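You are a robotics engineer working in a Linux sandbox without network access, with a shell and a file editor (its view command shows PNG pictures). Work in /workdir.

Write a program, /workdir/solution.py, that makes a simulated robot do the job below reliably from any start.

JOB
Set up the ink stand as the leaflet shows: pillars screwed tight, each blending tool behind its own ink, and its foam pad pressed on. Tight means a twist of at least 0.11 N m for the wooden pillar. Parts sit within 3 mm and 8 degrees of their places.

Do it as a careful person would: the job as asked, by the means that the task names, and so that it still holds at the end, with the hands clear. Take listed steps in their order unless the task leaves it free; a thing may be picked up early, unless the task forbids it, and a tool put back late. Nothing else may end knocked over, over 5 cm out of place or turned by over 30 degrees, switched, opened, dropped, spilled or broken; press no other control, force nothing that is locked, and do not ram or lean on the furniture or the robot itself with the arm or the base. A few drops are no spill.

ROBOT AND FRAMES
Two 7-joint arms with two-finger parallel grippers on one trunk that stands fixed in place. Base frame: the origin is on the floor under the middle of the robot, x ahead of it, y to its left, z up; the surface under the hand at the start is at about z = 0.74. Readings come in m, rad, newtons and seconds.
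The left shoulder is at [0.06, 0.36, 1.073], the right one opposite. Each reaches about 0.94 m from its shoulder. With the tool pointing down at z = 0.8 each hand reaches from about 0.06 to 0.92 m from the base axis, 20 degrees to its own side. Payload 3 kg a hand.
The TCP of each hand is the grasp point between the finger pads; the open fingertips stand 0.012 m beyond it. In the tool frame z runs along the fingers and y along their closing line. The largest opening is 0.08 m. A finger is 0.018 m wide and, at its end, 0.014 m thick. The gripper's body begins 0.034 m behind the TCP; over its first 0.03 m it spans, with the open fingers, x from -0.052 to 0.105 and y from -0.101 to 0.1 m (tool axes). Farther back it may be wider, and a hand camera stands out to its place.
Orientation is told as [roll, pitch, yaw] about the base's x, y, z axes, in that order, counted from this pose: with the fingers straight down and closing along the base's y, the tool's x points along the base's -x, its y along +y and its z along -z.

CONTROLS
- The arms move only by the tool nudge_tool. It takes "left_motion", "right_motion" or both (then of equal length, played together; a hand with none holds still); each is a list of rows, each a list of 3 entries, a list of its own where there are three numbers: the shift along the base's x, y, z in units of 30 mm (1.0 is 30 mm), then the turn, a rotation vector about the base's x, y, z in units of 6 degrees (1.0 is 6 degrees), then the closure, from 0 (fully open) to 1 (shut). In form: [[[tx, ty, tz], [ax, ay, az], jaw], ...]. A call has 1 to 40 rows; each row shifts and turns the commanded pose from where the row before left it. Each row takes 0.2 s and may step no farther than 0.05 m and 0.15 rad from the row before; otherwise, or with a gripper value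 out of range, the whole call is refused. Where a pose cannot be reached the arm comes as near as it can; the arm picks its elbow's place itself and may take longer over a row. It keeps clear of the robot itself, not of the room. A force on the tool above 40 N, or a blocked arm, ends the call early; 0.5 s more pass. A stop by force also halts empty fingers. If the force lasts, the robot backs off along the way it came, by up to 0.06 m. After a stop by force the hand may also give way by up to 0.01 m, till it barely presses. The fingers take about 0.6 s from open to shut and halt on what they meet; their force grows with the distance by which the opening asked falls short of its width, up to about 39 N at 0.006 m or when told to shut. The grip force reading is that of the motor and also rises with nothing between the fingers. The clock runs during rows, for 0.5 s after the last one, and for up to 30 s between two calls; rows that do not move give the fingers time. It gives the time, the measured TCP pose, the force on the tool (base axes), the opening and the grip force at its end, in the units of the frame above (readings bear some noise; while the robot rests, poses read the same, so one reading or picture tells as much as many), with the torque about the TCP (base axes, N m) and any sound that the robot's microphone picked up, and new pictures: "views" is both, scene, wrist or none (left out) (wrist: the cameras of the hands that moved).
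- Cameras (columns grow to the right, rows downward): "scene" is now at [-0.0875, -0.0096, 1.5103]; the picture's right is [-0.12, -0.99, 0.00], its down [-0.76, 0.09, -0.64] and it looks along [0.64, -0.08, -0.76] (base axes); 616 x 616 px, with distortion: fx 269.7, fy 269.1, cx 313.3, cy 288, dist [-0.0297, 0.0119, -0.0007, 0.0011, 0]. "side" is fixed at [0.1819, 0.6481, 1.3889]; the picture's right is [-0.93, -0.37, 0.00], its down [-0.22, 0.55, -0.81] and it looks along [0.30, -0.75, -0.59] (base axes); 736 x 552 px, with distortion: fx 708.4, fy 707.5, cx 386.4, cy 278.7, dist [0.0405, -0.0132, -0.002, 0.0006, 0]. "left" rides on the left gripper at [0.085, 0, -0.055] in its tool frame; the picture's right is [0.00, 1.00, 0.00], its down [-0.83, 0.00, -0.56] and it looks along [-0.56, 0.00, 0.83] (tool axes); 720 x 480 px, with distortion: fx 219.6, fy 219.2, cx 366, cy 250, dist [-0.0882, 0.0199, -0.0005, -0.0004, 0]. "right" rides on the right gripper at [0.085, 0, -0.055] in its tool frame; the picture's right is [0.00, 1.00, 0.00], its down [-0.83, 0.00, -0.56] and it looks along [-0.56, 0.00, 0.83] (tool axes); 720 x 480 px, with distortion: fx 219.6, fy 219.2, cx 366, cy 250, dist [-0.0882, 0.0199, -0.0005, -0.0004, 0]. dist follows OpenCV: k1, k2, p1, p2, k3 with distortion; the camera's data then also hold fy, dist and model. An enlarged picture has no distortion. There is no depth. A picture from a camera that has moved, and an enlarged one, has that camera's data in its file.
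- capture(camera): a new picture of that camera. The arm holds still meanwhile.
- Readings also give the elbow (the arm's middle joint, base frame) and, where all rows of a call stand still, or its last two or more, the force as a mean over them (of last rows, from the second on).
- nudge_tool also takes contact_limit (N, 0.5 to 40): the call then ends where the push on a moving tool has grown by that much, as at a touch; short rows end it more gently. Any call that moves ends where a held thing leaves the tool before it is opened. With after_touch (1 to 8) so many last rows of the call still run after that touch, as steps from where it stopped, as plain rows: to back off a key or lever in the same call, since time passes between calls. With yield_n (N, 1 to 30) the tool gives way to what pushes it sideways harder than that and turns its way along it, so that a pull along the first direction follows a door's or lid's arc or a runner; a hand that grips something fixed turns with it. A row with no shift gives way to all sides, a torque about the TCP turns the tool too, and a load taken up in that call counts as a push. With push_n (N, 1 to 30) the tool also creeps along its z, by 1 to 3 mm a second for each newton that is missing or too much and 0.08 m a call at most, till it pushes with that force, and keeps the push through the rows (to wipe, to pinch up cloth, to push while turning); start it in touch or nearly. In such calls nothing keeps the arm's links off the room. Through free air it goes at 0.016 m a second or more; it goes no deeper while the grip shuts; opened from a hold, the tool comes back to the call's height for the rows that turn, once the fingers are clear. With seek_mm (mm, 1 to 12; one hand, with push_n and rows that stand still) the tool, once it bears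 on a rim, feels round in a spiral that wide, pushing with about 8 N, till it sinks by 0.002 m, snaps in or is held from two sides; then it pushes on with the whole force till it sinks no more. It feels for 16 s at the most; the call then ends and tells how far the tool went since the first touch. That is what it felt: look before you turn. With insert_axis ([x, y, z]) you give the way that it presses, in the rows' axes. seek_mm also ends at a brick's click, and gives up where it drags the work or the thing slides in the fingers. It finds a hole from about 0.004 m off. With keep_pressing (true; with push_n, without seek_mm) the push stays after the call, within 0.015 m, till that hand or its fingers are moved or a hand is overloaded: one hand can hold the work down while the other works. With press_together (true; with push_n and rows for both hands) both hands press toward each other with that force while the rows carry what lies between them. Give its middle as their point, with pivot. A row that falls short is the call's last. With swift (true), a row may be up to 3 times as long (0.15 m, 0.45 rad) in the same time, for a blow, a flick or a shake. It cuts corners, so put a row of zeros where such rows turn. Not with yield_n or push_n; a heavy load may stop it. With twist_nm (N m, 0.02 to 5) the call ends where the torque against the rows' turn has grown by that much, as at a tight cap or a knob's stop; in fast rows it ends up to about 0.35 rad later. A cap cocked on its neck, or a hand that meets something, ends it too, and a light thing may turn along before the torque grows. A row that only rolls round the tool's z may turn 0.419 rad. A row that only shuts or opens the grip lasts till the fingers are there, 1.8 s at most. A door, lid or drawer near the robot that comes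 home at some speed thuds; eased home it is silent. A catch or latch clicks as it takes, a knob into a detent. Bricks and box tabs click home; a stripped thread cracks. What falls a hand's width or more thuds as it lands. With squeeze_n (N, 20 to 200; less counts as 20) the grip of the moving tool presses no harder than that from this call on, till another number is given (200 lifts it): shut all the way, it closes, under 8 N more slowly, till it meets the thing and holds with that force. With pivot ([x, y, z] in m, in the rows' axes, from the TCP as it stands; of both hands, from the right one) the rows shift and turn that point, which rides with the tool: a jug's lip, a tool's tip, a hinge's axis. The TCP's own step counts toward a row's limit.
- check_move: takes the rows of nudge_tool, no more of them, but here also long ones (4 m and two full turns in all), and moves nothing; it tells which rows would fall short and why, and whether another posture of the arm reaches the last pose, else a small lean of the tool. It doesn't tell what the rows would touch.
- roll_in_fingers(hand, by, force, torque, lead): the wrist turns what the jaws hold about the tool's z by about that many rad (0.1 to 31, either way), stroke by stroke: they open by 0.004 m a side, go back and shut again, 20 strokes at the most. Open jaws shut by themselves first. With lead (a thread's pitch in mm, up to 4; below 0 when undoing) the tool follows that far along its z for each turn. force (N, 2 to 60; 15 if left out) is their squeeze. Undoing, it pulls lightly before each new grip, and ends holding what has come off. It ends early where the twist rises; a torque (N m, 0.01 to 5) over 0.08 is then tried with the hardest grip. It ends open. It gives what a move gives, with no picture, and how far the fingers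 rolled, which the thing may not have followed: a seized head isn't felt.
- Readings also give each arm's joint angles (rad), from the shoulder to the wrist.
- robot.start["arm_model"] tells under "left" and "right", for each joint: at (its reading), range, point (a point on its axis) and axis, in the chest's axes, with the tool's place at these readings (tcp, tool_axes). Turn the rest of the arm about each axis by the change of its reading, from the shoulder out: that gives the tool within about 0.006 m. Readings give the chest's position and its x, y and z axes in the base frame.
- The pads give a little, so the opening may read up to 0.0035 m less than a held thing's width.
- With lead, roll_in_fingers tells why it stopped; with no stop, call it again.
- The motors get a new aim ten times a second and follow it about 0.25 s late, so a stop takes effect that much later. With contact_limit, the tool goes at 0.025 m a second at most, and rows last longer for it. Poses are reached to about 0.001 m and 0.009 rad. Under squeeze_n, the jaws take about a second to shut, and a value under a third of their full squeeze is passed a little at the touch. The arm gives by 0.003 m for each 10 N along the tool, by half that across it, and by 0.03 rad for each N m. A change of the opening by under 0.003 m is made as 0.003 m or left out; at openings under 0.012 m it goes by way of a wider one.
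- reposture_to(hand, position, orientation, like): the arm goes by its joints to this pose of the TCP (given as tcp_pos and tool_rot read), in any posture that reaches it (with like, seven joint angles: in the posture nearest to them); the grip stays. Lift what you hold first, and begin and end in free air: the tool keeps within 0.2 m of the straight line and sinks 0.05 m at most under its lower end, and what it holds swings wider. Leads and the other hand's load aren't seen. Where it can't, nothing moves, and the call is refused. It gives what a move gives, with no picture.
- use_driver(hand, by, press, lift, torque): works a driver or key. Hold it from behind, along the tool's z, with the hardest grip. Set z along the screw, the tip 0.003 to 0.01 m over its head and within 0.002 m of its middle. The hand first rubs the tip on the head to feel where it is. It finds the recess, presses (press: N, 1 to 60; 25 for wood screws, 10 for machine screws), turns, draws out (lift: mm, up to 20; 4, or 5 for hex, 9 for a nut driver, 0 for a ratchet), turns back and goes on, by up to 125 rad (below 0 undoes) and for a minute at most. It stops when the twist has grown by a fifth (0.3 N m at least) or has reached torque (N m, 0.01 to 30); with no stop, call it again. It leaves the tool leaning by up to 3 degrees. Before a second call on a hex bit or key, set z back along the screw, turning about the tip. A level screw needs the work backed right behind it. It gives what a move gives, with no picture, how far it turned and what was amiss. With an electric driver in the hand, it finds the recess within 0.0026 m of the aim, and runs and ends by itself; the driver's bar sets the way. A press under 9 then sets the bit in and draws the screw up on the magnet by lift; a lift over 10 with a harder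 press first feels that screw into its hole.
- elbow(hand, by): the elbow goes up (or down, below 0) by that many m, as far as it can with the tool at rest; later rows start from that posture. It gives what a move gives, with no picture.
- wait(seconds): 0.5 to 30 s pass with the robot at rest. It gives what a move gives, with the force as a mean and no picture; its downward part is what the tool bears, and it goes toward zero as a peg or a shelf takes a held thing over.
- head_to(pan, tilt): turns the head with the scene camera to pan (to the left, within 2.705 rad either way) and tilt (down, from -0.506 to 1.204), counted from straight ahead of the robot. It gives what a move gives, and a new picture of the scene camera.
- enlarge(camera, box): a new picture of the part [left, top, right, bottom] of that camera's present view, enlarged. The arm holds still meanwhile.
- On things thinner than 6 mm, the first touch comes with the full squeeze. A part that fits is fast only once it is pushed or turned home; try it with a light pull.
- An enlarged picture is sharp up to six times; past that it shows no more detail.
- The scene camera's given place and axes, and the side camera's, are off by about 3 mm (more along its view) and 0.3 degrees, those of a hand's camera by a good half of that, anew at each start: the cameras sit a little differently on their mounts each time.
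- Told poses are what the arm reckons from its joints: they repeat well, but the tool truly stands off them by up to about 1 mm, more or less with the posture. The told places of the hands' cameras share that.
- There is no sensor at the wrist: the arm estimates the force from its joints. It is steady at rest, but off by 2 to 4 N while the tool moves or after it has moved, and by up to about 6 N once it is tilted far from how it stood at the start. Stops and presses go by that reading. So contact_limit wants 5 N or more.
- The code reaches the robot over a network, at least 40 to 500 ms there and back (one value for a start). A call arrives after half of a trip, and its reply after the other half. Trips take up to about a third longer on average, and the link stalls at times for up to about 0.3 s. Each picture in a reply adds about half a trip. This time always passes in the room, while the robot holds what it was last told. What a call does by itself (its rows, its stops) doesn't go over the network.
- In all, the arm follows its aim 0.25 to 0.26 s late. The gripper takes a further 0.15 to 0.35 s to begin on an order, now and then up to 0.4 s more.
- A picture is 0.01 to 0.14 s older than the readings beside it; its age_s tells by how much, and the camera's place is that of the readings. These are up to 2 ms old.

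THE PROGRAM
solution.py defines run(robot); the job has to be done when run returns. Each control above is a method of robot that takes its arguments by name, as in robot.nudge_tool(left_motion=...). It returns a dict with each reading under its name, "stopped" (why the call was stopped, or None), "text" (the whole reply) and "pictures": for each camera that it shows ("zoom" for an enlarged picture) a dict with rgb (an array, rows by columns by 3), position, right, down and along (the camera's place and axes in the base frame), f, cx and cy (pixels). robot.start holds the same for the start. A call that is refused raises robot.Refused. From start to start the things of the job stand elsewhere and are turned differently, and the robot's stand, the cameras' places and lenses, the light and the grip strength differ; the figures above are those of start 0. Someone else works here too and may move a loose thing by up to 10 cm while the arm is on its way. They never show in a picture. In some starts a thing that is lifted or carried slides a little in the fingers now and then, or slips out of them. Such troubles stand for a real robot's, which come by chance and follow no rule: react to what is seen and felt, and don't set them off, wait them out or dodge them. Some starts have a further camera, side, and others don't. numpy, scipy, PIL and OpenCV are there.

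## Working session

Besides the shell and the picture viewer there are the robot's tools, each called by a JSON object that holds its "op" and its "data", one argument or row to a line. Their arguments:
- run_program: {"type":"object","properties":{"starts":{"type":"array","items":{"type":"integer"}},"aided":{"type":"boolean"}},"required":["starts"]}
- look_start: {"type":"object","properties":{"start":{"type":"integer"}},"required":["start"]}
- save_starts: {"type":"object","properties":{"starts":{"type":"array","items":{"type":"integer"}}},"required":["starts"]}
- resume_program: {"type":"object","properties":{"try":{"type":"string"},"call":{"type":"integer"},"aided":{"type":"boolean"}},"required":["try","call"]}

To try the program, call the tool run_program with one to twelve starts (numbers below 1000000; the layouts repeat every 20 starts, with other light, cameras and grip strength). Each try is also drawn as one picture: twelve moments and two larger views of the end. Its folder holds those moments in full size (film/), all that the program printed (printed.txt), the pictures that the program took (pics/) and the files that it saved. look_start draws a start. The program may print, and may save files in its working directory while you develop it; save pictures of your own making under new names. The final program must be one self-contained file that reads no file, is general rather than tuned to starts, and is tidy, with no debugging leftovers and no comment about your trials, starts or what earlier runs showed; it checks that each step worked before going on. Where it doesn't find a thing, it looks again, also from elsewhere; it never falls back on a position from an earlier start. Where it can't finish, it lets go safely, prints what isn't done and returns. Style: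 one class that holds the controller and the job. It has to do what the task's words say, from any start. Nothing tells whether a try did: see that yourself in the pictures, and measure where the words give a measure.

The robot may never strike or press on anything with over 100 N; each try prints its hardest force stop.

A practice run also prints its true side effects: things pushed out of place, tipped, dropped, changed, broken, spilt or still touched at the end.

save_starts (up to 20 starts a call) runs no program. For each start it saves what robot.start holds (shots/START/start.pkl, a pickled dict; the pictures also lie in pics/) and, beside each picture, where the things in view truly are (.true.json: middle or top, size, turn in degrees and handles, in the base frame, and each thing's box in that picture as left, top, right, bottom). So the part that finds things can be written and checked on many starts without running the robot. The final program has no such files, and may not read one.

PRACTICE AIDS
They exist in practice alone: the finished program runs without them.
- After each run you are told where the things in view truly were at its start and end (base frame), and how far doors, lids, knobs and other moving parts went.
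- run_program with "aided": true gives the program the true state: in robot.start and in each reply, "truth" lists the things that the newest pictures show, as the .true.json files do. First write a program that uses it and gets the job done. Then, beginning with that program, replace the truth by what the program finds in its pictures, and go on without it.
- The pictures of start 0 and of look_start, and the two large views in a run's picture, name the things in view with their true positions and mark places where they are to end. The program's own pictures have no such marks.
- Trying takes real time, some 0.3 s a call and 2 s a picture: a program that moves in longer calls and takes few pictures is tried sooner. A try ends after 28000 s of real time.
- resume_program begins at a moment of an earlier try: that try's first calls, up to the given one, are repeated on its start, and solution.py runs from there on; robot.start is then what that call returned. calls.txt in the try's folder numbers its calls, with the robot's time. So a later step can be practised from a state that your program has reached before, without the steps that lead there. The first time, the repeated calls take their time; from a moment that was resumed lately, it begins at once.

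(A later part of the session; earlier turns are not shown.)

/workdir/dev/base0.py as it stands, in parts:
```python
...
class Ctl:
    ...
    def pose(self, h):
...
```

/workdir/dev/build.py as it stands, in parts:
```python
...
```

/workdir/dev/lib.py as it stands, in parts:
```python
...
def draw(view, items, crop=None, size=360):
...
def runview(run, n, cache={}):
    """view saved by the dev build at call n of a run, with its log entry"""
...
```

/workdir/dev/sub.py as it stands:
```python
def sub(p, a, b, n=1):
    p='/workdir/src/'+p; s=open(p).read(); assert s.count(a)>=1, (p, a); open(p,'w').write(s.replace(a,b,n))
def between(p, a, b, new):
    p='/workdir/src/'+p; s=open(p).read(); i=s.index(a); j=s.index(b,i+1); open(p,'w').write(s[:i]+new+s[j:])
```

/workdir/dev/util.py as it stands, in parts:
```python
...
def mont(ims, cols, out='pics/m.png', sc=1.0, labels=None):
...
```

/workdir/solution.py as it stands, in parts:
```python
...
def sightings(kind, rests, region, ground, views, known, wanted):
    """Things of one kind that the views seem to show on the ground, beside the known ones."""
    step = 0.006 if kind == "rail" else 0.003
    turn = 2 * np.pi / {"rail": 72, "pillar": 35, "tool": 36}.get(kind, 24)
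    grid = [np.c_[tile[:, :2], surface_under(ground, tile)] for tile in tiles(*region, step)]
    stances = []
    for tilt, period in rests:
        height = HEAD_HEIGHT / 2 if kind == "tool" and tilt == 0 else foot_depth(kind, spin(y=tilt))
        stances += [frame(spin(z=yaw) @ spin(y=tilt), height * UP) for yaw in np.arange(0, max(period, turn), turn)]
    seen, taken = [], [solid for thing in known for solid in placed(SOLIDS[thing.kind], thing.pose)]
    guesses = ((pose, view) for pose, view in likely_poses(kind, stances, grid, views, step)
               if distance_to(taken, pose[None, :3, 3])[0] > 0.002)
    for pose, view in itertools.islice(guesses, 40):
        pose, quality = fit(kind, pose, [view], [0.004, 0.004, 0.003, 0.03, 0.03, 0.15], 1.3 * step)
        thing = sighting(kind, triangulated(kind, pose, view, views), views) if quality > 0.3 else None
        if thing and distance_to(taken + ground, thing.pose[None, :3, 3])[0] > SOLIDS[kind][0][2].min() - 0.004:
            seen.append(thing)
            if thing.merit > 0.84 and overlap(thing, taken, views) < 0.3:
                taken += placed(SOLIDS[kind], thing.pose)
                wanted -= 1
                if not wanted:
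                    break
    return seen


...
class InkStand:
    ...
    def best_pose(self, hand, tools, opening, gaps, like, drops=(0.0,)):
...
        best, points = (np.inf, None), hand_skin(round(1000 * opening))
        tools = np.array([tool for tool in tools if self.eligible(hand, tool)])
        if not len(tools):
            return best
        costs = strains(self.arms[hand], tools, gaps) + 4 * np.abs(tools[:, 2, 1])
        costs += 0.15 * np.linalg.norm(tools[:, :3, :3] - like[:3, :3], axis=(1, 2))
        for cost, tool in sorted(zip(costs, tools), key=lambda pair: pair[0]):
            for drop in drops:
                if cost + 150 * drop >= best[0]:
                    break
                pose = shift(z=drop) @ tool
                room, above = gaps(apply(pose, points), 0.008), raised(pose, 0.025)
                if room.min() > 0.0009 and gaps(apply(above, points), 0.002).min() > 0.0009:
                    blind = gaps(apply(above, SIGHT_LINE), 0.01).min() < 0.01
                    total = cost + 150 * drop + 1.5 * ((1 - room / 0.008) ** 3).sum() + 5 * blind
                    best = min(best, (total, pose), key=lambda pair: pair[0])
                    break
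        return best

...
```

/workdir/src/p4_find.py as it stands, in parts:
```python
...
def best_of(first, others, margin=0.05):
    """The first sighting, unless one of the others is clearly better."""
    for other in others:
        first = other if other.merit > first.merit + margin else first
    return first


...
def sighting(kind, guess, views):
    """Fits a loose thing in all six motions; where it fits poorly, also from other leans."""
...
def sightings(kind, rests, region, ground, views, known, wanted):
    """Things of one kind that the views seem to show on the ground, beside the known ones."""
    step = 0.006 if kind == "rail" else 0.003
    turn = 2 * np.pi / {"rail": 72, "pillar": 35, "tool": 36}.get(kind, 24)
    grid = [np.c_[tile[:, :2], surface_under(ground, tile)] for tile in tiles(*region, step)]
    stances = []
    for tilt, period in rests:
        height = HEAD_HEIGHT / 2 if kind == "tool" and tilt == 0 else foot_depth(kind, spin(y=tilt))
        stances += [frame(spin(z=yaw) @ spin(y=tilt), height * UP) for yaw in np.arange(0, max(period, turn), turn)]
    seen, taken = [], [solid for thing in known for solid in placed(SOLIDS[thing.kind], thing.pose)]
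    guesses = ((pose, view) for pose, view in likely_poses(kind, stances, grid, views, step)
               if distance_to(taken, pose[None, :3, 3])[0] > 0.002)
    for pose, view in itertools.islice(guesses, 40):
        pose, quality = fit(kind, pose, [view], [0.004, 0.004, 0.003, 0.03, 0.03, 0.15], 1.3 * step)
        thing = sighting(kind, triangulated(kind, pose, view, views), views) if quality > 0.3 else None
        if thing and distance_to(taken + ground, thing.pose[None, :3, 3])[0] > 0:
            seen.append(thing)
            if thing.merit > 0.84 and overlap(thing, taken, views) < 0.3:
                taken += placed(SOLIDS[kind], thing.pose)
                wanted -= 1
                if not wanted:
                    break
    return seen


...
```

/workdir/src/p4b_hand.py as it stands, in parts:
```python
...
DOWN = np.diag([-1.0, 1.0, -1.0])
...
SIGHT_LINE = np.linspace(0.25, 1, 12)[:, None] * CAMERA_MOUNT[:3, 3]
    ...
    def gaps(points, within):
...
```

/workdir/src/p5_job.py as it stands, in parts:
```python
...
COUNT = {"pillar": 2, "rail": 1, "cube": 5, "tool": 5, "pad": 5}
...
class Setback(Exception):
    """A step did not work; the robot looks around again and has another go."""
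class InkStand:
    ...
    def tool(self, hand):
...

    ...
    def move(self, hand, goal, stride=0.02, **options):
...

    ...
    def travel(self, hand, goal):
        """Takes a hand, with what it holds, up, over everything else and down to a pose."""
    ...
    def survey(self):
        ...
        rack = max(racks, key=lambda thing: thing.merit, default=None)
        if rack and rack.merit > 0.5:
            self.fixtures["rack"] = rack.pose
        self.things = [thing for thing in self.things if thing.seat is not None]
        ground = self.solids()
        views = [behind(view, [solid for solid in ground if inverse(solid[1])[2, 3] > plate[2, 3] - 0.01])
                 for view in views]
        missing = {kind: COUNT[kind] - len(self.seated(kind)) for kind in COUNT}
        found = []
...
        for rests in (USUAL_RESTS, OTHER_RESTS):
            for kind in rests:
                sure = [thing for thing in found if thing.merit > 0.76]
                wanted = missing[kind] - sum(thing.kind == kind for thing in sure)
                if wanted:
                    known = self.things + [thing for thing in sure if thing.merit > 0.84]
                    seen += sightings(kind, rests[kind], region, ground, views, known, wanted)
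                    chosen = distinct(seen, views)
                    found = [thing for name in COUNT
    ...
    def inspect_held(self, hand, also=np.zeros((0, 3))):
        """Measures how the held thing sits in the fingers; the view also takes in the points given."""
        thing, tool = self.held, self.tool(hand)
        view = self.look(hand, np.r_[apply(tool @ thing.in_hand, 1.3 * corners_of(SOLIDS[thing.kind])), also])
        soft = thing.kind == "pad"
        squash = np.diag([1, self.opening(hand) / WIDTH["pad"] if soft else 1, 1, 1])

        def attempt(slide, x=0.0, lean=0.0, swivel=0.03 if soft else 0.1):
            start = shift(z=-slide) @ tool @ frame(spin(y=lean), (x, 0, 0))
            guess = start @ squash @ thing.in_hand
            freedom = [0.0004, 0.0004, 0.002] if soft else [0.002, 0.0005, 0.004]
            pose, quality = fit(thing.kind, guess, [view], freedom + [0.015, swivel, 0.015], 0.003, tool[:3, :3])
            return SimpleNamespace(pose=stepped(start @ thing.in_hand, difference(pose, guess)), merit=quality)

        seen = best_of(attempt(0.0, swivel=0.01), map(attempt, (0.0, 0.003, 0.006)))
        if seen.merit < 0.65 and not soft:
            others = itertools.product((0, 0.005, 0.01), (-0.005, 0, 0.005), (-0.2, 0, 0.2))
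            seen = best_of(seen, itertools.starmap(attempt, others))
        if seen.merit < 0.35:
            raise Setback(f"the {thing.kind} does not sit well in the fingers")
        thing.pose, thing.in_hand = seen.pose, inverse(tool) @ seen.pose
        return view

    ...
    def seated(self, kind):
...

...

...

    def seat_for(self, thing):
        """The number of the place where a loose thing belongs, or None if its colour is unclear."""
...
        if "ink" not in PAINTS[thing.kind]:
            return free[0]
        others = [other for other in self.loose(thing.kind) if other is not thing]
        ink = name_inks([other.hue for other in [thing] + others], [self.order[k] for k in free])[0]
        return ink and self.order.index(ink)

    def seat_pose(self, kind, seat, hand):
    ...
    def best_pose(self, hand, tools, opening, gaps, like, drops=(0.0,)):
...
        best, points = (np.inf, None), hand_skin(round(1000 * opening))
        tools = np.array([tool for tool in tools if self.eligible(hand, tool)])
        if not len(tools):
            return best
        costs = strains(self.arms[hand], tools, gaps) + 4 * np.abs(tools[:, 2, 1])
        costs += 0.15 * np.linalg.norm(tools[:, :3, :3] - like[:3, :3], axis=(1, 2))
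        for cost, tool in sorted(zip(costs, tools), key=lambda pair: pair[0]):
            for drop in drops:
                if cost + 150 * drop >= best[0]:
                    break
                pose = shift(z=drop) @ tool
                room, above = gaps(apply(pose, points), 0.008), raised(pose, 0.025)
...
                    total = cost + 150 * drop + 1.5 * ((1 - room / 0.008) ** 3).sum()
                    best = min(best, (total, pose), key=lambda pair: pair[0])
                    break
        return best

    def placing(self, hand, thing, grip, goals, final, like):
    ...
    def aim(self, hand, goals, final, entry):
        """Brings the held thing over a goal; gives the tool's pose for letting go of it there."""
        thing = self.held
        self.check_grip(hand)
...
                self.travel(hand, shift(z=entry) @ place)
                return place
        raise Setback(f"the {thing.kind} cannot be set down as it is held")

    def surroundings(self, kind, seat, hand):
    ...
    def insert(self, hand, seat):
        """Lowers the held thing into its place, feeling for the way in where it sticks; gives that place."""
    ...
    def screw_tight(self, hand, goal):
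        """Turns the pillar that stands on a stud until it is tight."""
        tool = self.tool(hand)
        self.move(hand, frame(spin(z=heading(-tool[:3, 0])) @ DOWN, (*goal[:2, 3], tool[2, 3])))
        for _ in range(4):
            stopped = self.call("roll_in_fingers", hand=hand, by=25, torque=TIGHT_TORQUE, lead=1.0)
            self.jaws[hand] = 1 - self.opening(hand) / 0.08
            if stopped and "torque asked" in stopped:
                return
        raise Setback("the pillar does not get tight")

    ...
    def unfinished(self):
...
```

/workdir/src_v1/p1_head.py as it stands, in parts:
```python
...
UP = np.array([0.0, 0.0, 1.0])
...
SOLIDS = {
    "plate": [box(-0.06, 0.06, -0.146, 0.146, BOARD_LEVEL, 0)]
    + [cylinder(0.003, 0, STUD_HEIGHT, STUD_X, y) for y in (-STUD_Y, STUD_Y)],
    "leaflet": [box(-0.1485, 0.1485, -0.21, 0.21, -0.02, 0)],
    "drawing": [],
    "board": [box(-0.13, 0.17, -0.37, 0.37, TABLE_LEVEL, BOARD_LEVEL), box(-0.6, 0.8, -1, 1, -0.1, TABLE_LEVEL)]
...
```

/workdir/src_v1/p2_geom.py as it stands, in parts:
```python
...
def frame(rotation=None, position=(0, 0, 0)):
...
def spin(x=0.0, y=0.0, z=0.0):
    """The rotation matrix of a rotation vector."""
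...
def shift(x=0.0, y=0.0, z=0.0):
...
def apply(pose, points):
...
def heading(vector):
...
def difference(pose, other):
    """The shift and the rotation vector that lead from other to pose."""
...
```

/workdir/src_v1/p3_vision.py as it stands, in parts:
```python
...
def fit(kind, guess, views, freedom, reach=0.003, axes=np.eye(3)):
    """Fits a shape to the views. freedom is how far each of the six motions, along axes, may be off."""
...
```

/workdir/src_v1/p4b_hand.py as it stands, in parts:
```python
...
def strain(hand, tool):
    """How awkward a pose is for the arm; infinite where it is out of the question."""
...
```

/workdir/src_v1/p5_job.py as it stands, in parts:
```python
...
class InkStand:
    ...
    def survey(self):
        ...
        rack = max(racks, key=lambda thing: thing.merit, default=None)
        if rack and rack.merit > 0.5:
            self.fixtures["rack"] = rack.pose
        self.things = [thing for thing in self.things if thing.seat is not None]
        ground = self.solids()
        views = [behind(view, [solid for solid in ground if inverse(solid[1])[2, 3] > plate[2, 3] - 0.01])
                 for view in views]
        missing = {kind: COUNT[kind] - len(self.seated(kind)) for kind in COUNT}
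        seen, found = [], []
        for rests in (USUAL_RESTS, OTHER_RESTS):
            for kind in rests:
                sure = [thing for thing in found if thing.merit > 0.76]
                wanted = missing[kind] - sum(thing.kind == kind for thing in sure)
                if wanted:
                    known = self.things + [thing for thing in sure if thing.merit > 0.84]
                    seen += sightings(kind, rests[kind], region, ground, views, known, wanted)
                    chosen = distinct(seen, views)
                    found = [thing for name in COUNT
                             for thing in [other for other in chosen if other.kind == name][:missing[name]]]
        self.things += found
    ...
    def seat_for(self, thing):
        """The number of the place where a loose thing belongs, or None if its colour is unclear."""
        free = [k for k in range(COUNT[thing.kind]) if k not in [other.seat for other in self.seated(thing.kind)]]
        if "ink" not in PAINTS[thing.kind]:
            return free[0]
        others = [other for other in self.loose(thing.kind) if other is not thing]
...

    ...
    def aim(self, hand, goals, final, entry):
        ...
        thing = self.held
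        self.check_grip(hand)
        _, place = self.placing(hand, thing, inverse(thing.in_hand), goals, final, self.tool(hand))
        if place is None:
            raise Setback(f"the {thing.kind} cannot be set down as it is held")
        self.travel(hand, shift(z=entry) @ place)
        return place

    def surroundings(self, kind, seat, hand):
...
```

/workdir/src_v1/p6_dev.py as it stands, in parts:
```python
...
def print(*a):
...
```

```bash
cd /workdir; export OMP_NUM_THREADS=1
PYTHONPATH=dev python - <<'E'
from sub import *
J='p5_job.py'
sub('p4_find.py',"thing.pose[None, :3, 3])[0] > SOLIDS[kind][0][2].min() - 0.004:","thing.pose[None, :3, 3])[0] > 0:")
sub(J,'''                if room.min() > 0.0009 and gaps(apply(above, points), 0.002).min() > 0.0009:
                    blind = gaps(apply(above, SIGHT_LINE), 0.01).min() < 0.01
                    total = cost + 150 * drop + 1.5 * ((1 - room / 0.008) ** 3).sum() + 5 * blind
''','''                if room.min() > 0.0009 and gaps(apply(above, points), 0.002).min() > 0.0009 \\
                        and gaps(apply(above, SIGHT_LINE), 0.01).min() > 0.009:
                    total = cost + 150 * drop + 1.5 * ((1 - room / 0.008) ** 3).sum()
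''')
sub(J,'''        """Of these tool poses, raised by one of the drops, the one with most room, sight and ease."""''','''        """Of these tool poses, raised by one of the drops, the one with a free view, most room and least strain."""''')
sub(J,'''        seen, found = [], []
        if missing["rail"] and not missing["pillar"]:
            seen.append(sighting("rail", shift(z=0.007) @ self.seat_pose("rail", 0, self.working), views))
''','''        found = []
        seen = [sighting(kind, shift(z=rise) @ self.seat_pose(kind, seat, self.working), views)
                for kind in self.unfinished()[:1] for seat in self.free_seats(kind) for rise in (0, 0.007)]
''')
sub(J,'''    def seat_for(self, thing):''','''    def free_seats(self, kind):
        return [seat for seat in range(COUNT[kind]) if all(thing.seat != seat for thing in self.seated(kind))]

    def seat_for(self, thing):''')
sub(J,"free = [k for k in range(COUNT[thing.kind]) if k not in [other.seat for other in self.seated(thing.kind)]]","free = self.free_seats(thing.kind)")
sub(J,'''        _, place = self.placing(hand, thing, inverse(thing.in_hand), goals, final, self.tool(hand))
        if place is None:
            raise Setback(f"the {thing.kind} cannot be set down as it is held")
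        self.travel(hand, shift(z=entry) @ place)
        return place
''','''        for lean in (0, 0.04, 0.08, 0.12) if thing.kind == "cube" else (0,):
            leaning = [goal @ shift(z=-0.01) @ frame(spin(y=-lean)) @ shift(z=0.01) for goal in goals]
            _, place = self.placing(hand, thing, inverse(thing.in_hand), leaning, final, self.tool(hand))
            if place is not None:
                self.travel(hand, shift(z=entry) @ place)
                return place
        raise Setback(f"the {thing.kind} cannot be set down as it is held")
''')
E
cat dev/t_pad.py; cat > /tmp/b.py <<'E'
import sys; sys.path.insert(0,'/workdir/dev')
from lib import *
ims=[]
for n in (108,119,145):
    v,e=runview('020_start33',n); t=[t for t in runview('020_start33',108)[1]['things'] if 'in_hand' in t][0]; tool=e['tool']; out=[]
    for sl in np.arange(0,.019,.003):
        g=shift(z=-sl)@tool@t['in_hand']; p,q=fit('pillar',g,[v],[.002,.0005,.004,.015,.1,.015],.003,tool[:3,:3]); d=difference(p,tool@t['in_hand']); out.append((q,p)); print(n,round(sl*1e3),round(q,2),(d[:3]*1e3).round(1),np.degrees(d[3:]).round(1))
    ims.append(draw(v,[('pillar',max(out,key=lambda o:o[0])[1])],(p[:3,3],.06)))
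mont(ims,3,sc=1)
E
python /tmp/b.py
```

```text
"""t_pad.py inspect|held kind runs... : repeats the close looks of dev runs offline"""
import sys,re,time; sys.path.insert(0,'/workdir/dev')
import lib
from lib import *
from multiprocessing import Pool
cv2.setNumThreads(1)
mode,kind=sys.argv[1:3]
def job(run):
    out=[]
    for line in open(f'/workdir/runs/{run}/trace.txt'):
        m=re.match(r'\[(\d+) .*?\] '+mode+' '+kind,line)
        if not m: continue
        n=int(m.group(1))
        try: v,e=runview(run,n)
        except KeyError: continue
        s=InkStand(SimpleNamespace(start=dict(pictures={}))); s.fixtures=e['fixtures']; s.things=[SimpleNamespace(**t) for t in e['things']]; h=e['camera']
        s.look=lambda *a:v; s.tool=lambda h:e['tool']
        if mode=='held':
            op=float(re.search(r'open (\S+)',line).group(1)); s.opening=lambda h:op
            tr=min((t for k,t in e['truth'].items() if kind in k),key=lambda t:np.linalg.norm(t['centre']-e['tool'][:3,3]))
            c=[t for t in s.things if t.kind==kind and hasattr(t,'in_hand') and t.seat is None]
            t=s.held=min(c,key=lambda t:abs((t.hue or 0)-np.mean(INKS.get(tr['name'].split()[0],(0,0)))))
            f=lambda:s.inspect_held(h)
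        else:
            t=min((t for t in s.things if t.kind==kind),key=lambda t:np.linalg.norm(project(v,t.pose[:3,3])-np.array(v.image.shape[1::-1])/2)); f=lambda:s.inspect(h,t)
        R=[]; j=lib.best_of
        def jj(*a,**k): r=j(*a,**k); r.quality=getattr(r,'quality',r.merit); R.append(r); return r
        lib.best_of=jj; t0=time.time()
        try: f(); ok=''
        except Setback as x: ok='SETBACK'
        lib.best_of=j
        r=min(R,key=lambda r:np.abs(r.pose-t.pose).sum()) if R else None
        k,tr=min(((k,x) for k,x in e['truth'].items() if kind in k),key=lambda x:np.linalg.norm(x[1]['centre']-t.pose[:3,3]))
        d=(apply(t.pose,[0,0,-.026*(kind=='tool')])-tr['centre'])*1000
        out.append((run,n,k.split()[0],d.round(1),round(np.degrees(tilt_of(t.pose)),1),tr['tilt'],r and round(r.quality,2),r and round(r.merit,2),ok,round(time.time()-t0,1)))
    return out
with Pool(2) as p: R=sum(p.map(job,sys.argv[3:]),[])
R=[r if r[6] else r[:6]+(1,1)+r[8:] for r in R]; E=np.array([r[3] for r in R if not r[8]]); print(len(R),'mean',E.mean(0).round(2),'sd',E.std(0).round(2),'time',np.mean([r[-1] for r in R]).round(2),'q',np.percentile([r[6] for r in R if r[6]],[0,10,50]).round(2))
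for r in R:
    if np.hypot(*r[3][:2])>1.9 or abs(r[3][2])>2 or abs(r[4]-r[5])>4 or r[8] or r[7]<.7: print(*r)
108 0 0.85 [-0.1  0.1 -1.9] [ 2.8 -2.5  0. ]
108 3 0.81 [-0.3 -0.1 -4.1] [ 1.1 -1.   0. ]
108 6 0.84 [-0.1  0.1 -5.6] [-0.5  0.6 -0. ]
108 9 0.89 [-0.1  0.  -8.3] [-2.3  2.7 -0. ]
108 12 0.88 [  0.    0.2 -14. ] [ 3.3 -3.2  0. ]
108 15 0.86 [ -0.    0.2 -15.9] [ 2.3 -2.2  0. ]
108 18 0.97 [ -0.    0.2 -18.8] [ 0.1  0.1 -0. ]
119 0 0.84 [ 0.  -0.  -1.9] [ 1.  -1.2  0. ]
119 3 0.84 [-0.1 -0.2 -3.8] [-0.5  0.5 -0. ]
119 6 0.83 [-0.1 -0.1 -4.1] [-1.   0.8  0. ]
119 9 0.82 [ -0.   -0.1 -10.5] [-0.1  0.1  0. ]
119 12 0.96 [ -0.4  -0.6 -14.5] [ 3.9 -4.2  0. ]
119 15 0.95 [ -0.3  -0.4 -14.7] [ 3.3 -3.5  0. ]
119 18 0.84 [ -0.6  -0.7 -19.2] [-0.1  0.2 -0. ]
145 0 0.81 [-0.1 -0.5 -0.6] [ 0.5 -0.8  0. ]
145 3 0.83 [-0.1 -0.5 -2.6] [-1.4  1.1  0. ]
145 6 0.76 [-0.3 -0.8 -7.4] [ 0.4 -0.8  0. ]
145 9 0.91 [ -0.2  -0.7 -13. ] [ 1.4 -1.9  0. ]
145 12 0.93 [ -0.7  -1.2 -13.8] [ 1.8 -2.2  0. ]
145 15 0.95 [ -0.4  -0.9 -14.2] [ 0.9 -1.4  0. ]
145 18 0.82 [ -0.9  -1.3 -17.9] [-1.4  1.2  0. ]
```

View /workdir/pics/m.png

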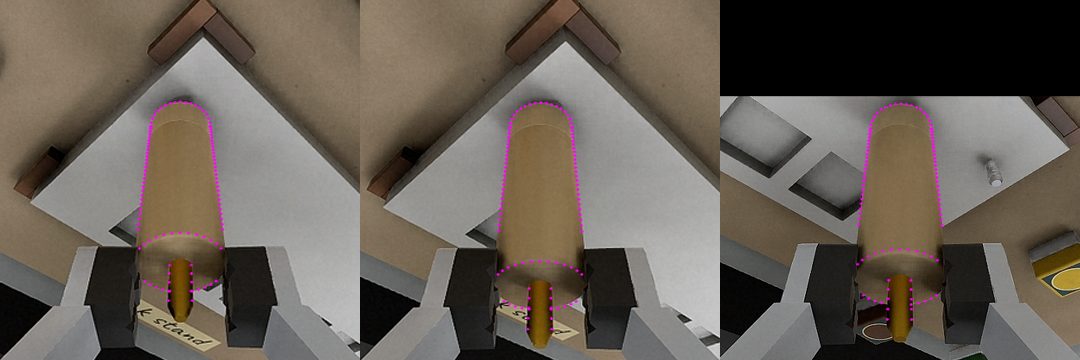

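```bash
cd /workdir; export OMP_NUM_THREADS=1; sed -i "s|start=dict(pictures={})|start=dict(pickle.load(open('/workdir/shots/0/start.pkl','rb')),pictures={})|" dev/t_pad.py
RUNS="014_start1 014_start2 014_start3 014_start4 014_start6 016_start11 016_start12 016_start17 020_start20 020_start28 020_start36 020_start38"
for k in cube tool rail; do python dev/t_pad.py held $k $RUNS | cut -c1-150 | head -5; done
PYTHONPATH=dev python - <<'E'
from sub import *
J='p5_job.py'
sub('p4_find.py','''    for other in others:
        first = other if other.merit > first.merit + margin else first
    return first
''','''    best = max(others, key=lambda thing: thing.merit, default=first)
    return best if best.merit > first.merit + margin else first
''')
sub(J,'''        seen = best_of(attempt(0.0, swivel=0.01), map(attempt, (0.0, 0.003, 0.006)))
''','''        slides = np.arange(0, {"pillar": 0.022, "pad": 0.007}.get(thing.kind, 0.01), 0.003)
        seen = best_of(best_of(attempt(0.0, swivel=0.01), [attempt(0.0)]), map(attempt, slides[1:]))
''')
sub(J,'''        tool = self.tool(hand)
        self.move(hand, frame(spin(z=heading(-tool[:3, 0])) @ DOWN, (*goal[:2, 3], tool[2, 3])))
''','''        self.move(hand, frame(spin(z=heading(-self.tool(hand)[:3, 0])) @ DOWN, goal[:3, 3] + 0.028 * UP))
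''')
E
echo after; for k in cube tool rail pad; do python dev/t_pad.py held $k $RUNS | cut -c1-150 | head -5; done
```

```text
61 mean [0.22 0.2  0.56] sd [0.62 0.68 0.52] time 0.1 q [0.85 0.85 0.88]
60 mean [ 0.74 -0.65 -0.47] sd [0.82 0.66 0.56] time 0.1 q [0.87 0.89 0.93]
014_start4 388 yellow [ 0.6 -1.9 -1.6] 1.2 0 0.95 0.95  0.1
016_start11 234 red [ 2.3 -1.9 -0.2] 2.7 1 0.93 0.93  0.1
016_start11 274 green [ 1.8 -1.   0.2] 0.3 0 0.93 0.93  0.1
016_start11 314 yellow [ 1.5 -1.7  0.1] 1.4 0 0.94 0.94  0.1
12 mean [-0.12 -0.28  0.15] sd [0.48 0.59 0.63] time 0.1 q [0.86 0.88 0.9 ]
014_start4 222 five [-1.4 -1.5 -0.4] 0.5 1 0.9 0.9  0.1
after
61 mean [0.22 0.2  0.56] sd [0.62 0.68 0.52] time 0.1 q [0.85 0.85 0.88]
60 mean [ 0.74 -0.65 -0.47] sd [0.82 0.66 0.56] time 0.1 q [0.87 0.89 0.93]
014_start4 388 yellow [ 0.6 -1.9 -1.6] 1.2 0 0.95 0.95  0.1
016_start11 234 red [ 2.3 -1.9 -0.2] 2.7 1 0.93 0.93  0.1
016_start11 274 green [ 1.8 -1.   0.2] 0.3 0 0.93 0.93  0.1
016_start11 314 yellow [ 1.5 -1.7  0.1] 1.4 0 0.94 0.94  0.1
12 mean [-0.12 -0.28  0.15] sd [0.48 0.59 0.63] time 0.1 q [0.86 0.88 0.9 ]
014_start4 222 five [-1.4 -1.5 -0.4] 0.5 1 0.9 0.9  0.1
63 mean [ 0.21 -0.23 -0.06] sd [0.67 0.83 0.79] time 0.1 q [0.64 0.7  0.78]
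014_start2 370 brown [ 0.5 -1.2  0.1] 0.3 1 0.68 0.68  0.1
014_start3 442 yellow [0.1 0.  0.6] 0.2 0 0.68 0.68  0.1
014_start4 517 brown [ 1.  -2.7 -2.1] 1.2 1 0.71 0.71  0.1
014_start4 585 blue [-1.9 -1.1 -0.4] 0.3 0 0.79 0.79  0.1
```

```bash
cd /workdir; export OMP_NUM_THREADS=1; timeout 560 python dev/mock.py 0 $(seq 0 19) | cut -c1-200; python dev/build.py
```

```text
0 ok 34s 380 calls 61 sweeps 546s: s s 
1 ok 33s 370 calls 56 sweeps 528s: s s 
2 ok 29s 336 calls 49 sweeps 484s:  
3 ok 31s 355 calls 54 sweeps 519s: s 
4 ok 33s 381 calls 61 sweeps 558s: s s 
5 ok 29s 362 calls 57 sweeps 519s: s 
6 ok 32s 376 calls 59 sweeps 552s: s s 
7 ok 31s 371 calls 61 sweeps 534s: s 
8 ok 34s 405 calls 68 sweeps 579s: s s s 
9 ok 29s 336 calls 49 sweeps 476s:  
10 ok 34s 375 calls 59 sweeps 540s: s s 
11 ok 36s 383 calls 61 sweeps 544s: s s 
12 ok 38s 388 calls 64 sweeps 552s: s s 
13 ok 39s 395 calls 67 sweeps 570s: s s 
14 ok 29s 354 calls 57 sweeps 495s:  
15 ok 38s 388 calls 64 sweeps 572s: s s 
16 ok 36s 361 calls 56 sweeps 532s: s 
17 ok 36s 388 calls 64 sweeps 556s: s s 
18 ok 37s 407 calls 72 sweeps 582s: s s 
19 ok 36s 368 calls 60 sweeps 535s: s 
['/workdir/src/p1_head.py', '/workdir/src/p2_geom.py', '/workdir/src/p3_vision.py', '/workdir/src/p4_find.py', '/workdir/src/p4b_hand.py', '/workdir/src/p5_job.py'] 1699 lines
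```

{"op": "run_program", "data": {
  "starts": [27,33,22,25,34,37],
  "aided": true
}}

```text
start 27: the program ran to its end; ended at 1144 s after 610 calls; force stops 0; side effects: none; picture: runs/021_start27/film.png
truly, at the start (base frame, m): five hole rail middle [0.555, -0.08, 0.764], turned -90.0 degrees; brown ink cube middle [0.337, -0.292, 0.76], turned 170.0 degrees; brown blending tool middle [0.49, 0.175, 0.793], turned -90.0 degrees; brown foam pad middle [0.422, 0.185, 0.755], turned 116.0 degrees; blue ink cube middle [0.324, -0.055, 0.76], turned -167.0 degrees; blue blending tool middle [0.55, 0.15, 0.793], turned -90.0 degrees; blue foam pad middle [0.335, 0.22, 0.755], turned -90.0 degrees; green ink cube middle [0.485, -0.463, 0.755], turned 90.0 degrees; green blending tool middle [0.55, 0.2, 0.793], turned -90.0 degrees; green foam pad middle [0.405, 0.25, 0.755], turned -90.0 degrees; red ink cube middle [0.299, -0.111, 0.76], turned -18.0 degrees; red blending tool middle [0.49, 0.225, 0.793], turned -90.0 degrees; red foam pad middle [0.335, 0.16, 0.755], turned -90.0 degrees; yellow ink cube middle [0.362, -0.44, 0.76], turned 57.0 degrees; yellow blending tool middle [0.55, 0.25, 0.793], turned -90.0 degrees; yellow foam pad middle [0.417, 0.117, 0.755], turned 77.0 degrees
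truly, at the end (base frame, m): five hole rail middle [0.454, -0.081, 0.838], turned -90.0 degrees; brown ink cube middle [0.393, 0.008, 0.771], turned 90.0 degrees; brown blending tool middle [0.454, 0.006, 0.824], turned -90.0 degrees; brown foam pad middle [0.454, 0.007, 0.863], turned 164.0 degrees; blue ink cube middle [0.393, -0.037, 0.771], turned -90.0 degrees; blue blending tool middle [0.454, -0.037, 0.824], turned -90.0 degrees; blue foam pad middle [0.453, -0.036, 0.863], turned -90.0 degrees; green ink cube middle [0.392, -0.08, 0.771], turned -180.0 degrees; green blending tool middle [0.454, -0.081, 0.824], turned -90.0 degrees; green foam pad middle [0.454, -0.081, 0.863], turned -135.0 degrees; red ink cube middle [0.393, -0.124, 0.771], turned 90.0 degrees; red blending tool middle [0.455, -0.125, 0.824], turned -90.0 degrees; red foam pad middle [0.456, -0.125, 0.863], turned -90.0 degrees; yellow ink cube middle [0.393, -0.168, 0.771], turned 179.0 degrees; yellow blending tool middle [0.454, -0.169, 0.824], turned -89.0 degrees; yellow foam pad middle [0.456, -0.168, 0.863], turned 137.0 degrees
[609 1144s cpu183] END []
[610 1144s cpu183] END true errors {'rail': [1.4], 'cube': [0.0, 1.0, 1.0, 0.0, 0.0], 'tool': [2.3, 1.5, 1.5, 1.1, 1.5], 'pad': [1.5, 2.1, 1.5, 1.5, 1.1]}

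start 33: the program ran to its end; ended at 1072 s after 570 calls; force stops 0; side effects: none; picture: runs/021_start33/film.png
truly, at the start (base frame, m): five hole rail middle [0.555, -0.03, 0.764], turned -90.0 degrees; brown ink cube middle [0.302, -0.23, 0.76], turned -100.0 degrees; brown blending tool middle [0.49, 0.225, 0.793], turned -90.0 degrees; brown foam pad middle [0.405, 0.24, 0.755], turned -90.0 degrees; blue ink cube middle [0.49, -0.255, 0.76], turned -153.0 degrees; blue blending tool middle [0.55, 0.2, 0.793], turned -90.0 degrees; blue foam pad middle [0.335, 0.27, 0.755], turned -90.0 degrees; green ink cube middle [0.299, -0.346, 0.76], turned 85.0 degrees; green blending tool middle [0.55, 0.25, 0.793], turned -90.0 degrees; green foam pad middle [0.405, 0.3, 0.755], turned -90.0 degrees; red ink cube middle [0.488, -0.381, 0.76], turned 145.0 degrees; red blending tool middle [0.49, 0.275, 0.793], turned -90.0 degrees; red foam pad middle [0.335, 0.21, 0.755], turned -90.0 degrees; yellow ink cube middle [0.434, -0.267, 0.76], turned -93.0 degrees; yellow blending tool middle [0.55, 0.3, 0.793], turned -90.0 degrees; yellow foam pad middle [0.405, 0.18, 0.755], turned -90.0 degrees
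truly, at the end (base frame, m): five hole rail middle [0.455, -0.03, 0.838], turned -90.0 degrees; brown ink cube middle [0.394, 0.058, 0.771], turned 91.0 degrees; brown blending tool middle [0.457, 0.057, 0.824], turned -90.0 degrees; brown foam pad middle [0.455, 0.058, 0.863], turned -135.0 degrees; blue ink cube middle [0.394, 0.014, 0.771], turned 90.0 degrees; blue blending tool middle [0.456, 0.014, 0.824], turned -105.0 degrees; blue foam pad middle [0.456, 0.014, 0.863], turned -105.0 degrees; green ink cube middle [0.393, -0.03, 0.771], turned -90.0 degrees; green blending tool middle [0.456, -0.031, 0.824], turned -90.0 degrees; green foam pad middle [0.456, -0.031, 0.863], turned -136.0 degrees; red ink cube middle [0.394, -0.075, 0.771], turned 90.0 degrees; red blending tool middle [0.455, -0.074, 0.824], turned -90.0 degrees; red foam pad middle [0.456, -0.075, 0.863], turned -90.0 degrees; yellow ink cube middle [0.394, -0.119, 0.771], turned 180.0 degrees; yellow blending tool middle [0.455, -0.119, 0.824], turned -90.0 degrees; yellow foam pad middle [0.455, -0.118, 0.863], turned -139.0 degrees
[569 1072s cpu95] END []
[570 1072s cpu95] END true errors {'rail': [0.0], 'cube': [1.0, 1.0, 0.0, 1.4, 1.4], 'tool': [2.3, 1.1, 1.5, 0.5, 1.1], 'pad': [0.5, 1.1, 1.5, 1.5, 0.5]}

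start 22: the program ran to its end; ended at 944 s after 508 calls; force stops 0; side effects: none; picture: runs/021_start22/film.png
truly, at the start (base frame, m): five hole rail middle [0.705, 0.02, 0.764], turned -90.0 degrees; brown ink cube middle [0.584, -0.163, 0.76], turned 100.0 degrees; brown blending tool middle [0.64, 0.275, 0.793], turned -90.0 degrees; brown foam pad middle [0.555, 0.29, 0.755], turned -90.0 degrees; blue ink cube middle [0.466, -0.159, 0.76], turned -51.0 degrees; blue blending tool middle [0.7, 0.25, 0.793], turned -90.0 degrees; blue foam pad middle [0.485, 0.32, 0.755], turned -90.0 degrees; green ink cube middle [0.431, -0.259, 0.755], turned -2.0 degrees; green blending tool middle [0.7, 0.3, 0.793], turned -90.0 degrees; green foam pad middle [0.555, 0.35, 0.755], turned -90.0 degrees; red ink cube middle [0.543, -0.25, 0.76], turned -77.0 degrees; red blending tool middle [0.64, 0.325, 0.793], turned -90.0 degrees; red foam pad middle [0.485, 0.26, 0.755], turned -90.0 degrees; yellow ink cube middle [0.667, -0.162, 0.76], turned -90.0 degrees; yellow blending tool middle [0.7, 0.35, 0.793], turned -90.0 degrees; yellow foam pad middle [0.548, 0.224, 0.755], turned -166.0 degrees
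truly, at the end (base frame, m): five hole rail middle [0.605, 0.02, 0.838], turned -90.0 degrees; brown ink cube middle [0.544, 0.107, 0.771], turned 0.0 degrees; brown blending tool middle [0.606, 0.108, 0.824], turned -90.0 degrees; brown foam pad middle [0.606, 0.108, 0.863], turned -90.0 degrees; blue ink cube middle [0.543, 0.063, 0.771], turned 180.0 degrees; blue blending tool middle [0.606, 0.064, 0.824], turned -97.0 degrees; blue foam pad middle [0.606, 0.064, 0.863], turned -88.0 degrees; green ink cube middle [0.543, 0.019, 0.771], turned -180.0 degrees; green blending tool middle [0.605, 0.019, 0.824], turned -90.0 degrees; green foam pad middle [0.606, 0.019, 0.863], turned -135.0 degrees; red ink cube middle [0.543, -0.024, 0.771], turned -90.0 degrees; red blending tool middle [0.605, -0.024, 0.824], turned -90.0 degrees; red foam pad middle [0.605, -0.024, 0.863], turned -105.0 degrees; yellow ink cube middle [0.544, -0.069, 0.771], turned -180.0 degrees; yellow blending tool middle [0.606, -0.069, 0.824], turned -90.0 degrees; yellow foam pad middle [0.606, -0.069, 0.863], turned 163.0 degrees
[507 944s cpu101] END []
[508 944s cpu101] END true errors {'rail': [0.0], 'cube': [1.4, 1.0, 1.0, 0.0, 1.4], 'tool': [1.1, 1.1, 1.1, 0.5, 1.5], 'pad': [1.1, 1.1, 1.5, 0.5, 1.5]}

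start 25: the program ran to its end; ended at 353 s after 156 calls; force stops 0; side effects: none; picture: runs/021_start25/film.png
truly, at the start (base frame, m): five hole rail middle [0.705, -0.08, 0.764], turned -90.0 degrees; brown ink cube middle [0.56, -0.423, 0.76], turned -173.0 degrees; brown blending tool middle [0.64, 0.175, 0.793], turned -90.0 degrees; brown foam pad middle [0.555, 0.19, 0.755], turned -90.0 degrees; blue ink cube middle [0.638, -0.459, 0.757], turned 52.0 degrees; blue blending tool middle [0.7, 0.15, 0.793], turned -90.0 degrees; blue foam pad middle [0.485, 0.22, 0.755], turned -90.0 degrees; green ink cube middle [0.477, -0.189, 0.76], turned -15.0 degrees; green blending tool middle [0.7, 0.2, 0.793], turned -90.0 degrees; green foam pad middle [0.539, 0.247, 0.755], turned -76.0 degrees; red ink cube middle [0.66, -0.356, 0.76], turned 117.0 degrees; red blending tool middle [0.64, 0.225, 0.793], turned -90.0 degrees; red foam pad middle [0.485, 0.16, 0.755], turned -90.0 degrees; yellow ink cube middle [0.491, -0.441, 0.76], turned -71.0 degrees; yellow blending tool middle [0.7, 0.25, 0.793], turned -90.0 degrees; yellow foam pad middle [0.555, 0.13, 0.755], turned -90.0 degrees
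truly, at the end (base frame, m): five hole rail middle [0.705, -0.08, 0.764], turned -90.0 degrees; brown ink cube middle [0.56, -0.423, 0.76], turned -173.0 degrees; brown blending tool middle [0.64, 0.175, 0.793], turned -90.0 degrees; brown foam pad middle [0.555, 0.19, 0.755], turned -90.0 degrees; blue ink cube middle [0.638, -0.459, 0.757], turned 53.0 degrees; blue blending tool middle [0.7, 0.15, 0.793], turned -90.0 degrees; blue foam pad middle [0.485, 0.22, 0.755], turned -90.0 degrees; green ink cube middle [0.477, -0.189, 0.76], turned -15.0 degrees; green blending tool middle [0.7, 0.2, 0.793], turned -90.0 degrees; green foam pad middle [0.539, 0.247, 0.755], turned -76.0 degrees; red ink cube middle [0.66, -0.356, 0.76], turned 117.0 degrees; red blending tool middle [0.64, 0.225, 0.793], turned -90.0 degrees; red foam pad middle [0.485, 0.16, 0.755], turned -90.0 degrees; yellow ink cube middle [0.491, -0.441, 0.76], turned -71.0 degrees; yellow blending tool middle [0.7, 0.25, 0.793], turned -90.0 degrees; yellow foam pad middle [0.555, 0.13, 0.755], turned -90.0 degrees
Not done: 1 of 2 pillars are not in place.
Not done: 1 of 1 rails are not in place.
Not done: 5 of 5 cubes are not in place.
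Not done: 5 of 5 tools are not in place.
Not done: 5 of 5 pads are not in place.
[155 353s cpu63] END ['pillar', 'rail', 'cube', 'tool', 'pad']
[156 353s cpu63] END true errors {'rail': [124.4], 'cube': [431.5, 533.8, 127.9, 260.1, 278.1], 'tool': [173.3, 211.1, 297.2, 352.1, 429.7], 'pad': [217.2, 302.5, 350.5, 326.5, 320.7]}

start 34: the program ran to its end; ended at 942 s after 462 calls; force stops 0; side effects: none; picture: runs/021_start34/film.png
truly, at the start (base frame, m): five hole rail middle [0.705, 0.07, 0.764], turned -90.0 degrees; brown ink cube middle [0.461, -0.234, 0.76], turned 79.0 degrees; brown blending tool middle [0.64, 0.325, 0.793], turned -90.0 degrees; brown foam pad middle [0.555, 0.34, 0.755], turned -90.0 degrees; blue ink cube middle [0.476, -0.043, 0.76], turned -176.0 degrees; blue blending tool middle [0.7, 0.3, 0.793], turned -90.0 degrees; blue foam pad middle [0.485, 0.37, 0.755], turned -90.0 degrees; green ink cube middle [0.431, -0.292, 0.756], turned 58.0 degrees; green blending tool middle [0.7, 0.35, 0.793], turned -90.0 degrees; green foam pad middle [0.536, 0.389, 0.755], turned -96.0 degrees; red ink cube middle [0.637, -0.116, 0.76], turned 176.0 degrees; red blending tool middle [0.64, 0.375, 0.793], turned -90.0 degrees; red foam pad middle [0.465, 0.3, 0.755], turned -89.0 degrees; yellow ink cube middle [0.702, -0.29, 0.76], turned -44.0 degrees; yellow blending tool middle [0.7, 0.4, 0.793], turned -90.0 degrees; yellow foam pad middle [0.555, 0.28, 0.755], turned -90.0 degrees
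truly, at the end (base frame, m): five hole rail middle [0.606, 0.07, 0.838], turned -90.0 degrees; brown ink cube middle [0.543, 0.158, 0.771], turned 89.0 degrees; brown blending tool middle [0.606, 0.159, 0.824], turned -90.0 degrees; brown foam pad middle [0.605, 0.159, 0.863], turned -136.0 degrees; blue ink cube middle [0.544, 0.114, 0.771], turned -180.0 degrees; blue blending tool middle [0.605, 0.114, 0.824], turned -90.0 degrees; blue foam pad middle [0.575, 0.344, 0.755], turned -91.0 degrees; green ink cube middle [0.544, 0.069, 0.771], turned 90.0 degrees; green blending tool middle [0.606, 0.07, 0.824], turned -90.0 degrees; green foam pad middle [0.605, 0.071, 0.863], turned -108.0 degrees; red ink cube middle [0.544, 0.026, 0.771], turned 90.0 degrees; red blending tool middle [0.605, 0.027, 0.824], turned -105.0 degrees; red foam pad middle [0.465, 0.3, 0.755], turned -89.0 degrees; yellow ink cube middle [0.544, -0.018, 0.771], turned -92.0 degrees; yellow blending tool middle [0.605, -0.017, 0.824], turned -90.0 degrees; yellow foam pad middle [0.555, 0.28, 0.755], turned -90.0 degrees
Not done: 3 of 5 pads are not in place.
[461 942s cpu92] END ['pad']
[462 942s cpu92] END true errors {'rail': [1.0], 'cube': [0.0, 1.0, 1.4, 1.0, 1.0], 'tool': [1.5, 0.5, 1.1, 1.1, 1.1], 'pad': [1.1, 255.6, 1.1, 325.9, 320.7]}

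start 37: the program ran to its end; ended at 983 s after 537 calls; force stops 0; side effects: none; picture: runs/021_start37/film.png
truly, at the start (base frame, m): five hole rail middle [0.705, -0.03, 0.764], turned -90.0 degrees; brown ink cube middle [0.432, -0.001, 0.756], turned 28.0 degrees; brown blending tool middle [0.64, 0.225, 0.793], turned -90.0 degrees; brown foam pad middle [0.555, 0.24, 0.755], turned -90.0 degrees; blue ink cube middle [0.646, -0.388, 0.76], turned -102.0 degrees; blue blending tool middle [0.7, 0.2, 0.793], turned -90.0 degrees; blue foam pad middle [0.485, 0.27, 0.755], turned -90.0 degrees; green ink cube middle [0.435, -0.247, 0.756], turned 0.0 degrees; green blending tool middle [0.7, 0.25, 0.793], turned -90.0 degrees; green foam pad middle [0.555, 0.3, 0.755], turned -90.0 degrees; red ink cube middle [0.513, -0.385, 0.76], turned -40.0 degrees; red blending tool middle [0.64, 0.275, 0.793], turned -90.0 degrees; red foam pad middle [0.485, 0.21, 0.755], turned -90.0 degrees; yellow ink cube middle [0.612, -0.258, 0.76], turned -60.0 degrees; yellow blending tool middle [0.7, 0.3, 0.793], turned -90.0 degrees; yellow foam pad middle [0.555, 0.18, 0.755], turned -90.0 degrees
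truly, at the end (base frame, m): five hole rail middle [0.606, -0.03, 0.838], turned -90.0 degrees; brown ink cube middle [0.544, 0.058, 0.771], turned 0.0 degrees; brown blending tool middle [0.607, 0.058, 0.824], turned -90.0 degrees; brown foam pad middle [0.605, 0.058, 0.863], turned -135.0 degrees; blue ink cube middle [0.543, 0.014, 0.771], turned -90.0 degrees; blue blending tool middle [0.606, 0.014, 0.824], turned -90.0 degrees; blue foam pad middle [0.606, 0.014, 0.863], turned -90.0 degrees; green ink cube middle [0.544, -0.03, 0.771], turned -180.0 degrees; green blending tool middle [0.605, -0.031, 0.824], turned -90.0 degrees; green foam pad middle [0.606, -0.03, 0.863], turned -135.0 degrees; red ink cube middle [0.544, -0.075, 0.771], turned -91.0 degrees; red blending tool middle [0.606, -0.074, 0.824], turned -90.0 degrees; red foam pad middle [0.606, -0.075, 0.863], turned -90.0 degrees; yellow ink cube middle [0.544, -0.118, 0.771], turned -90.0 degrees; yellow blending tool middle [0.606, -0.118, 0.824], turned -90.0 degrees; yellow foam pad middle [0.606, -0.118, 0.863], turned -149.0 degrees
[536 983s cpu107] END []
[537 983s cpu107] END true errors {'rail': [1.0], 'cube': [1.0, 0.0, 1.0, 1.4, 1.0], 'tool': [2.1, 1.1, 1.1, 1.1, 1.1], 'pad': [0.5, 1.1, 1.1, 1.5, 1.1]}
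```

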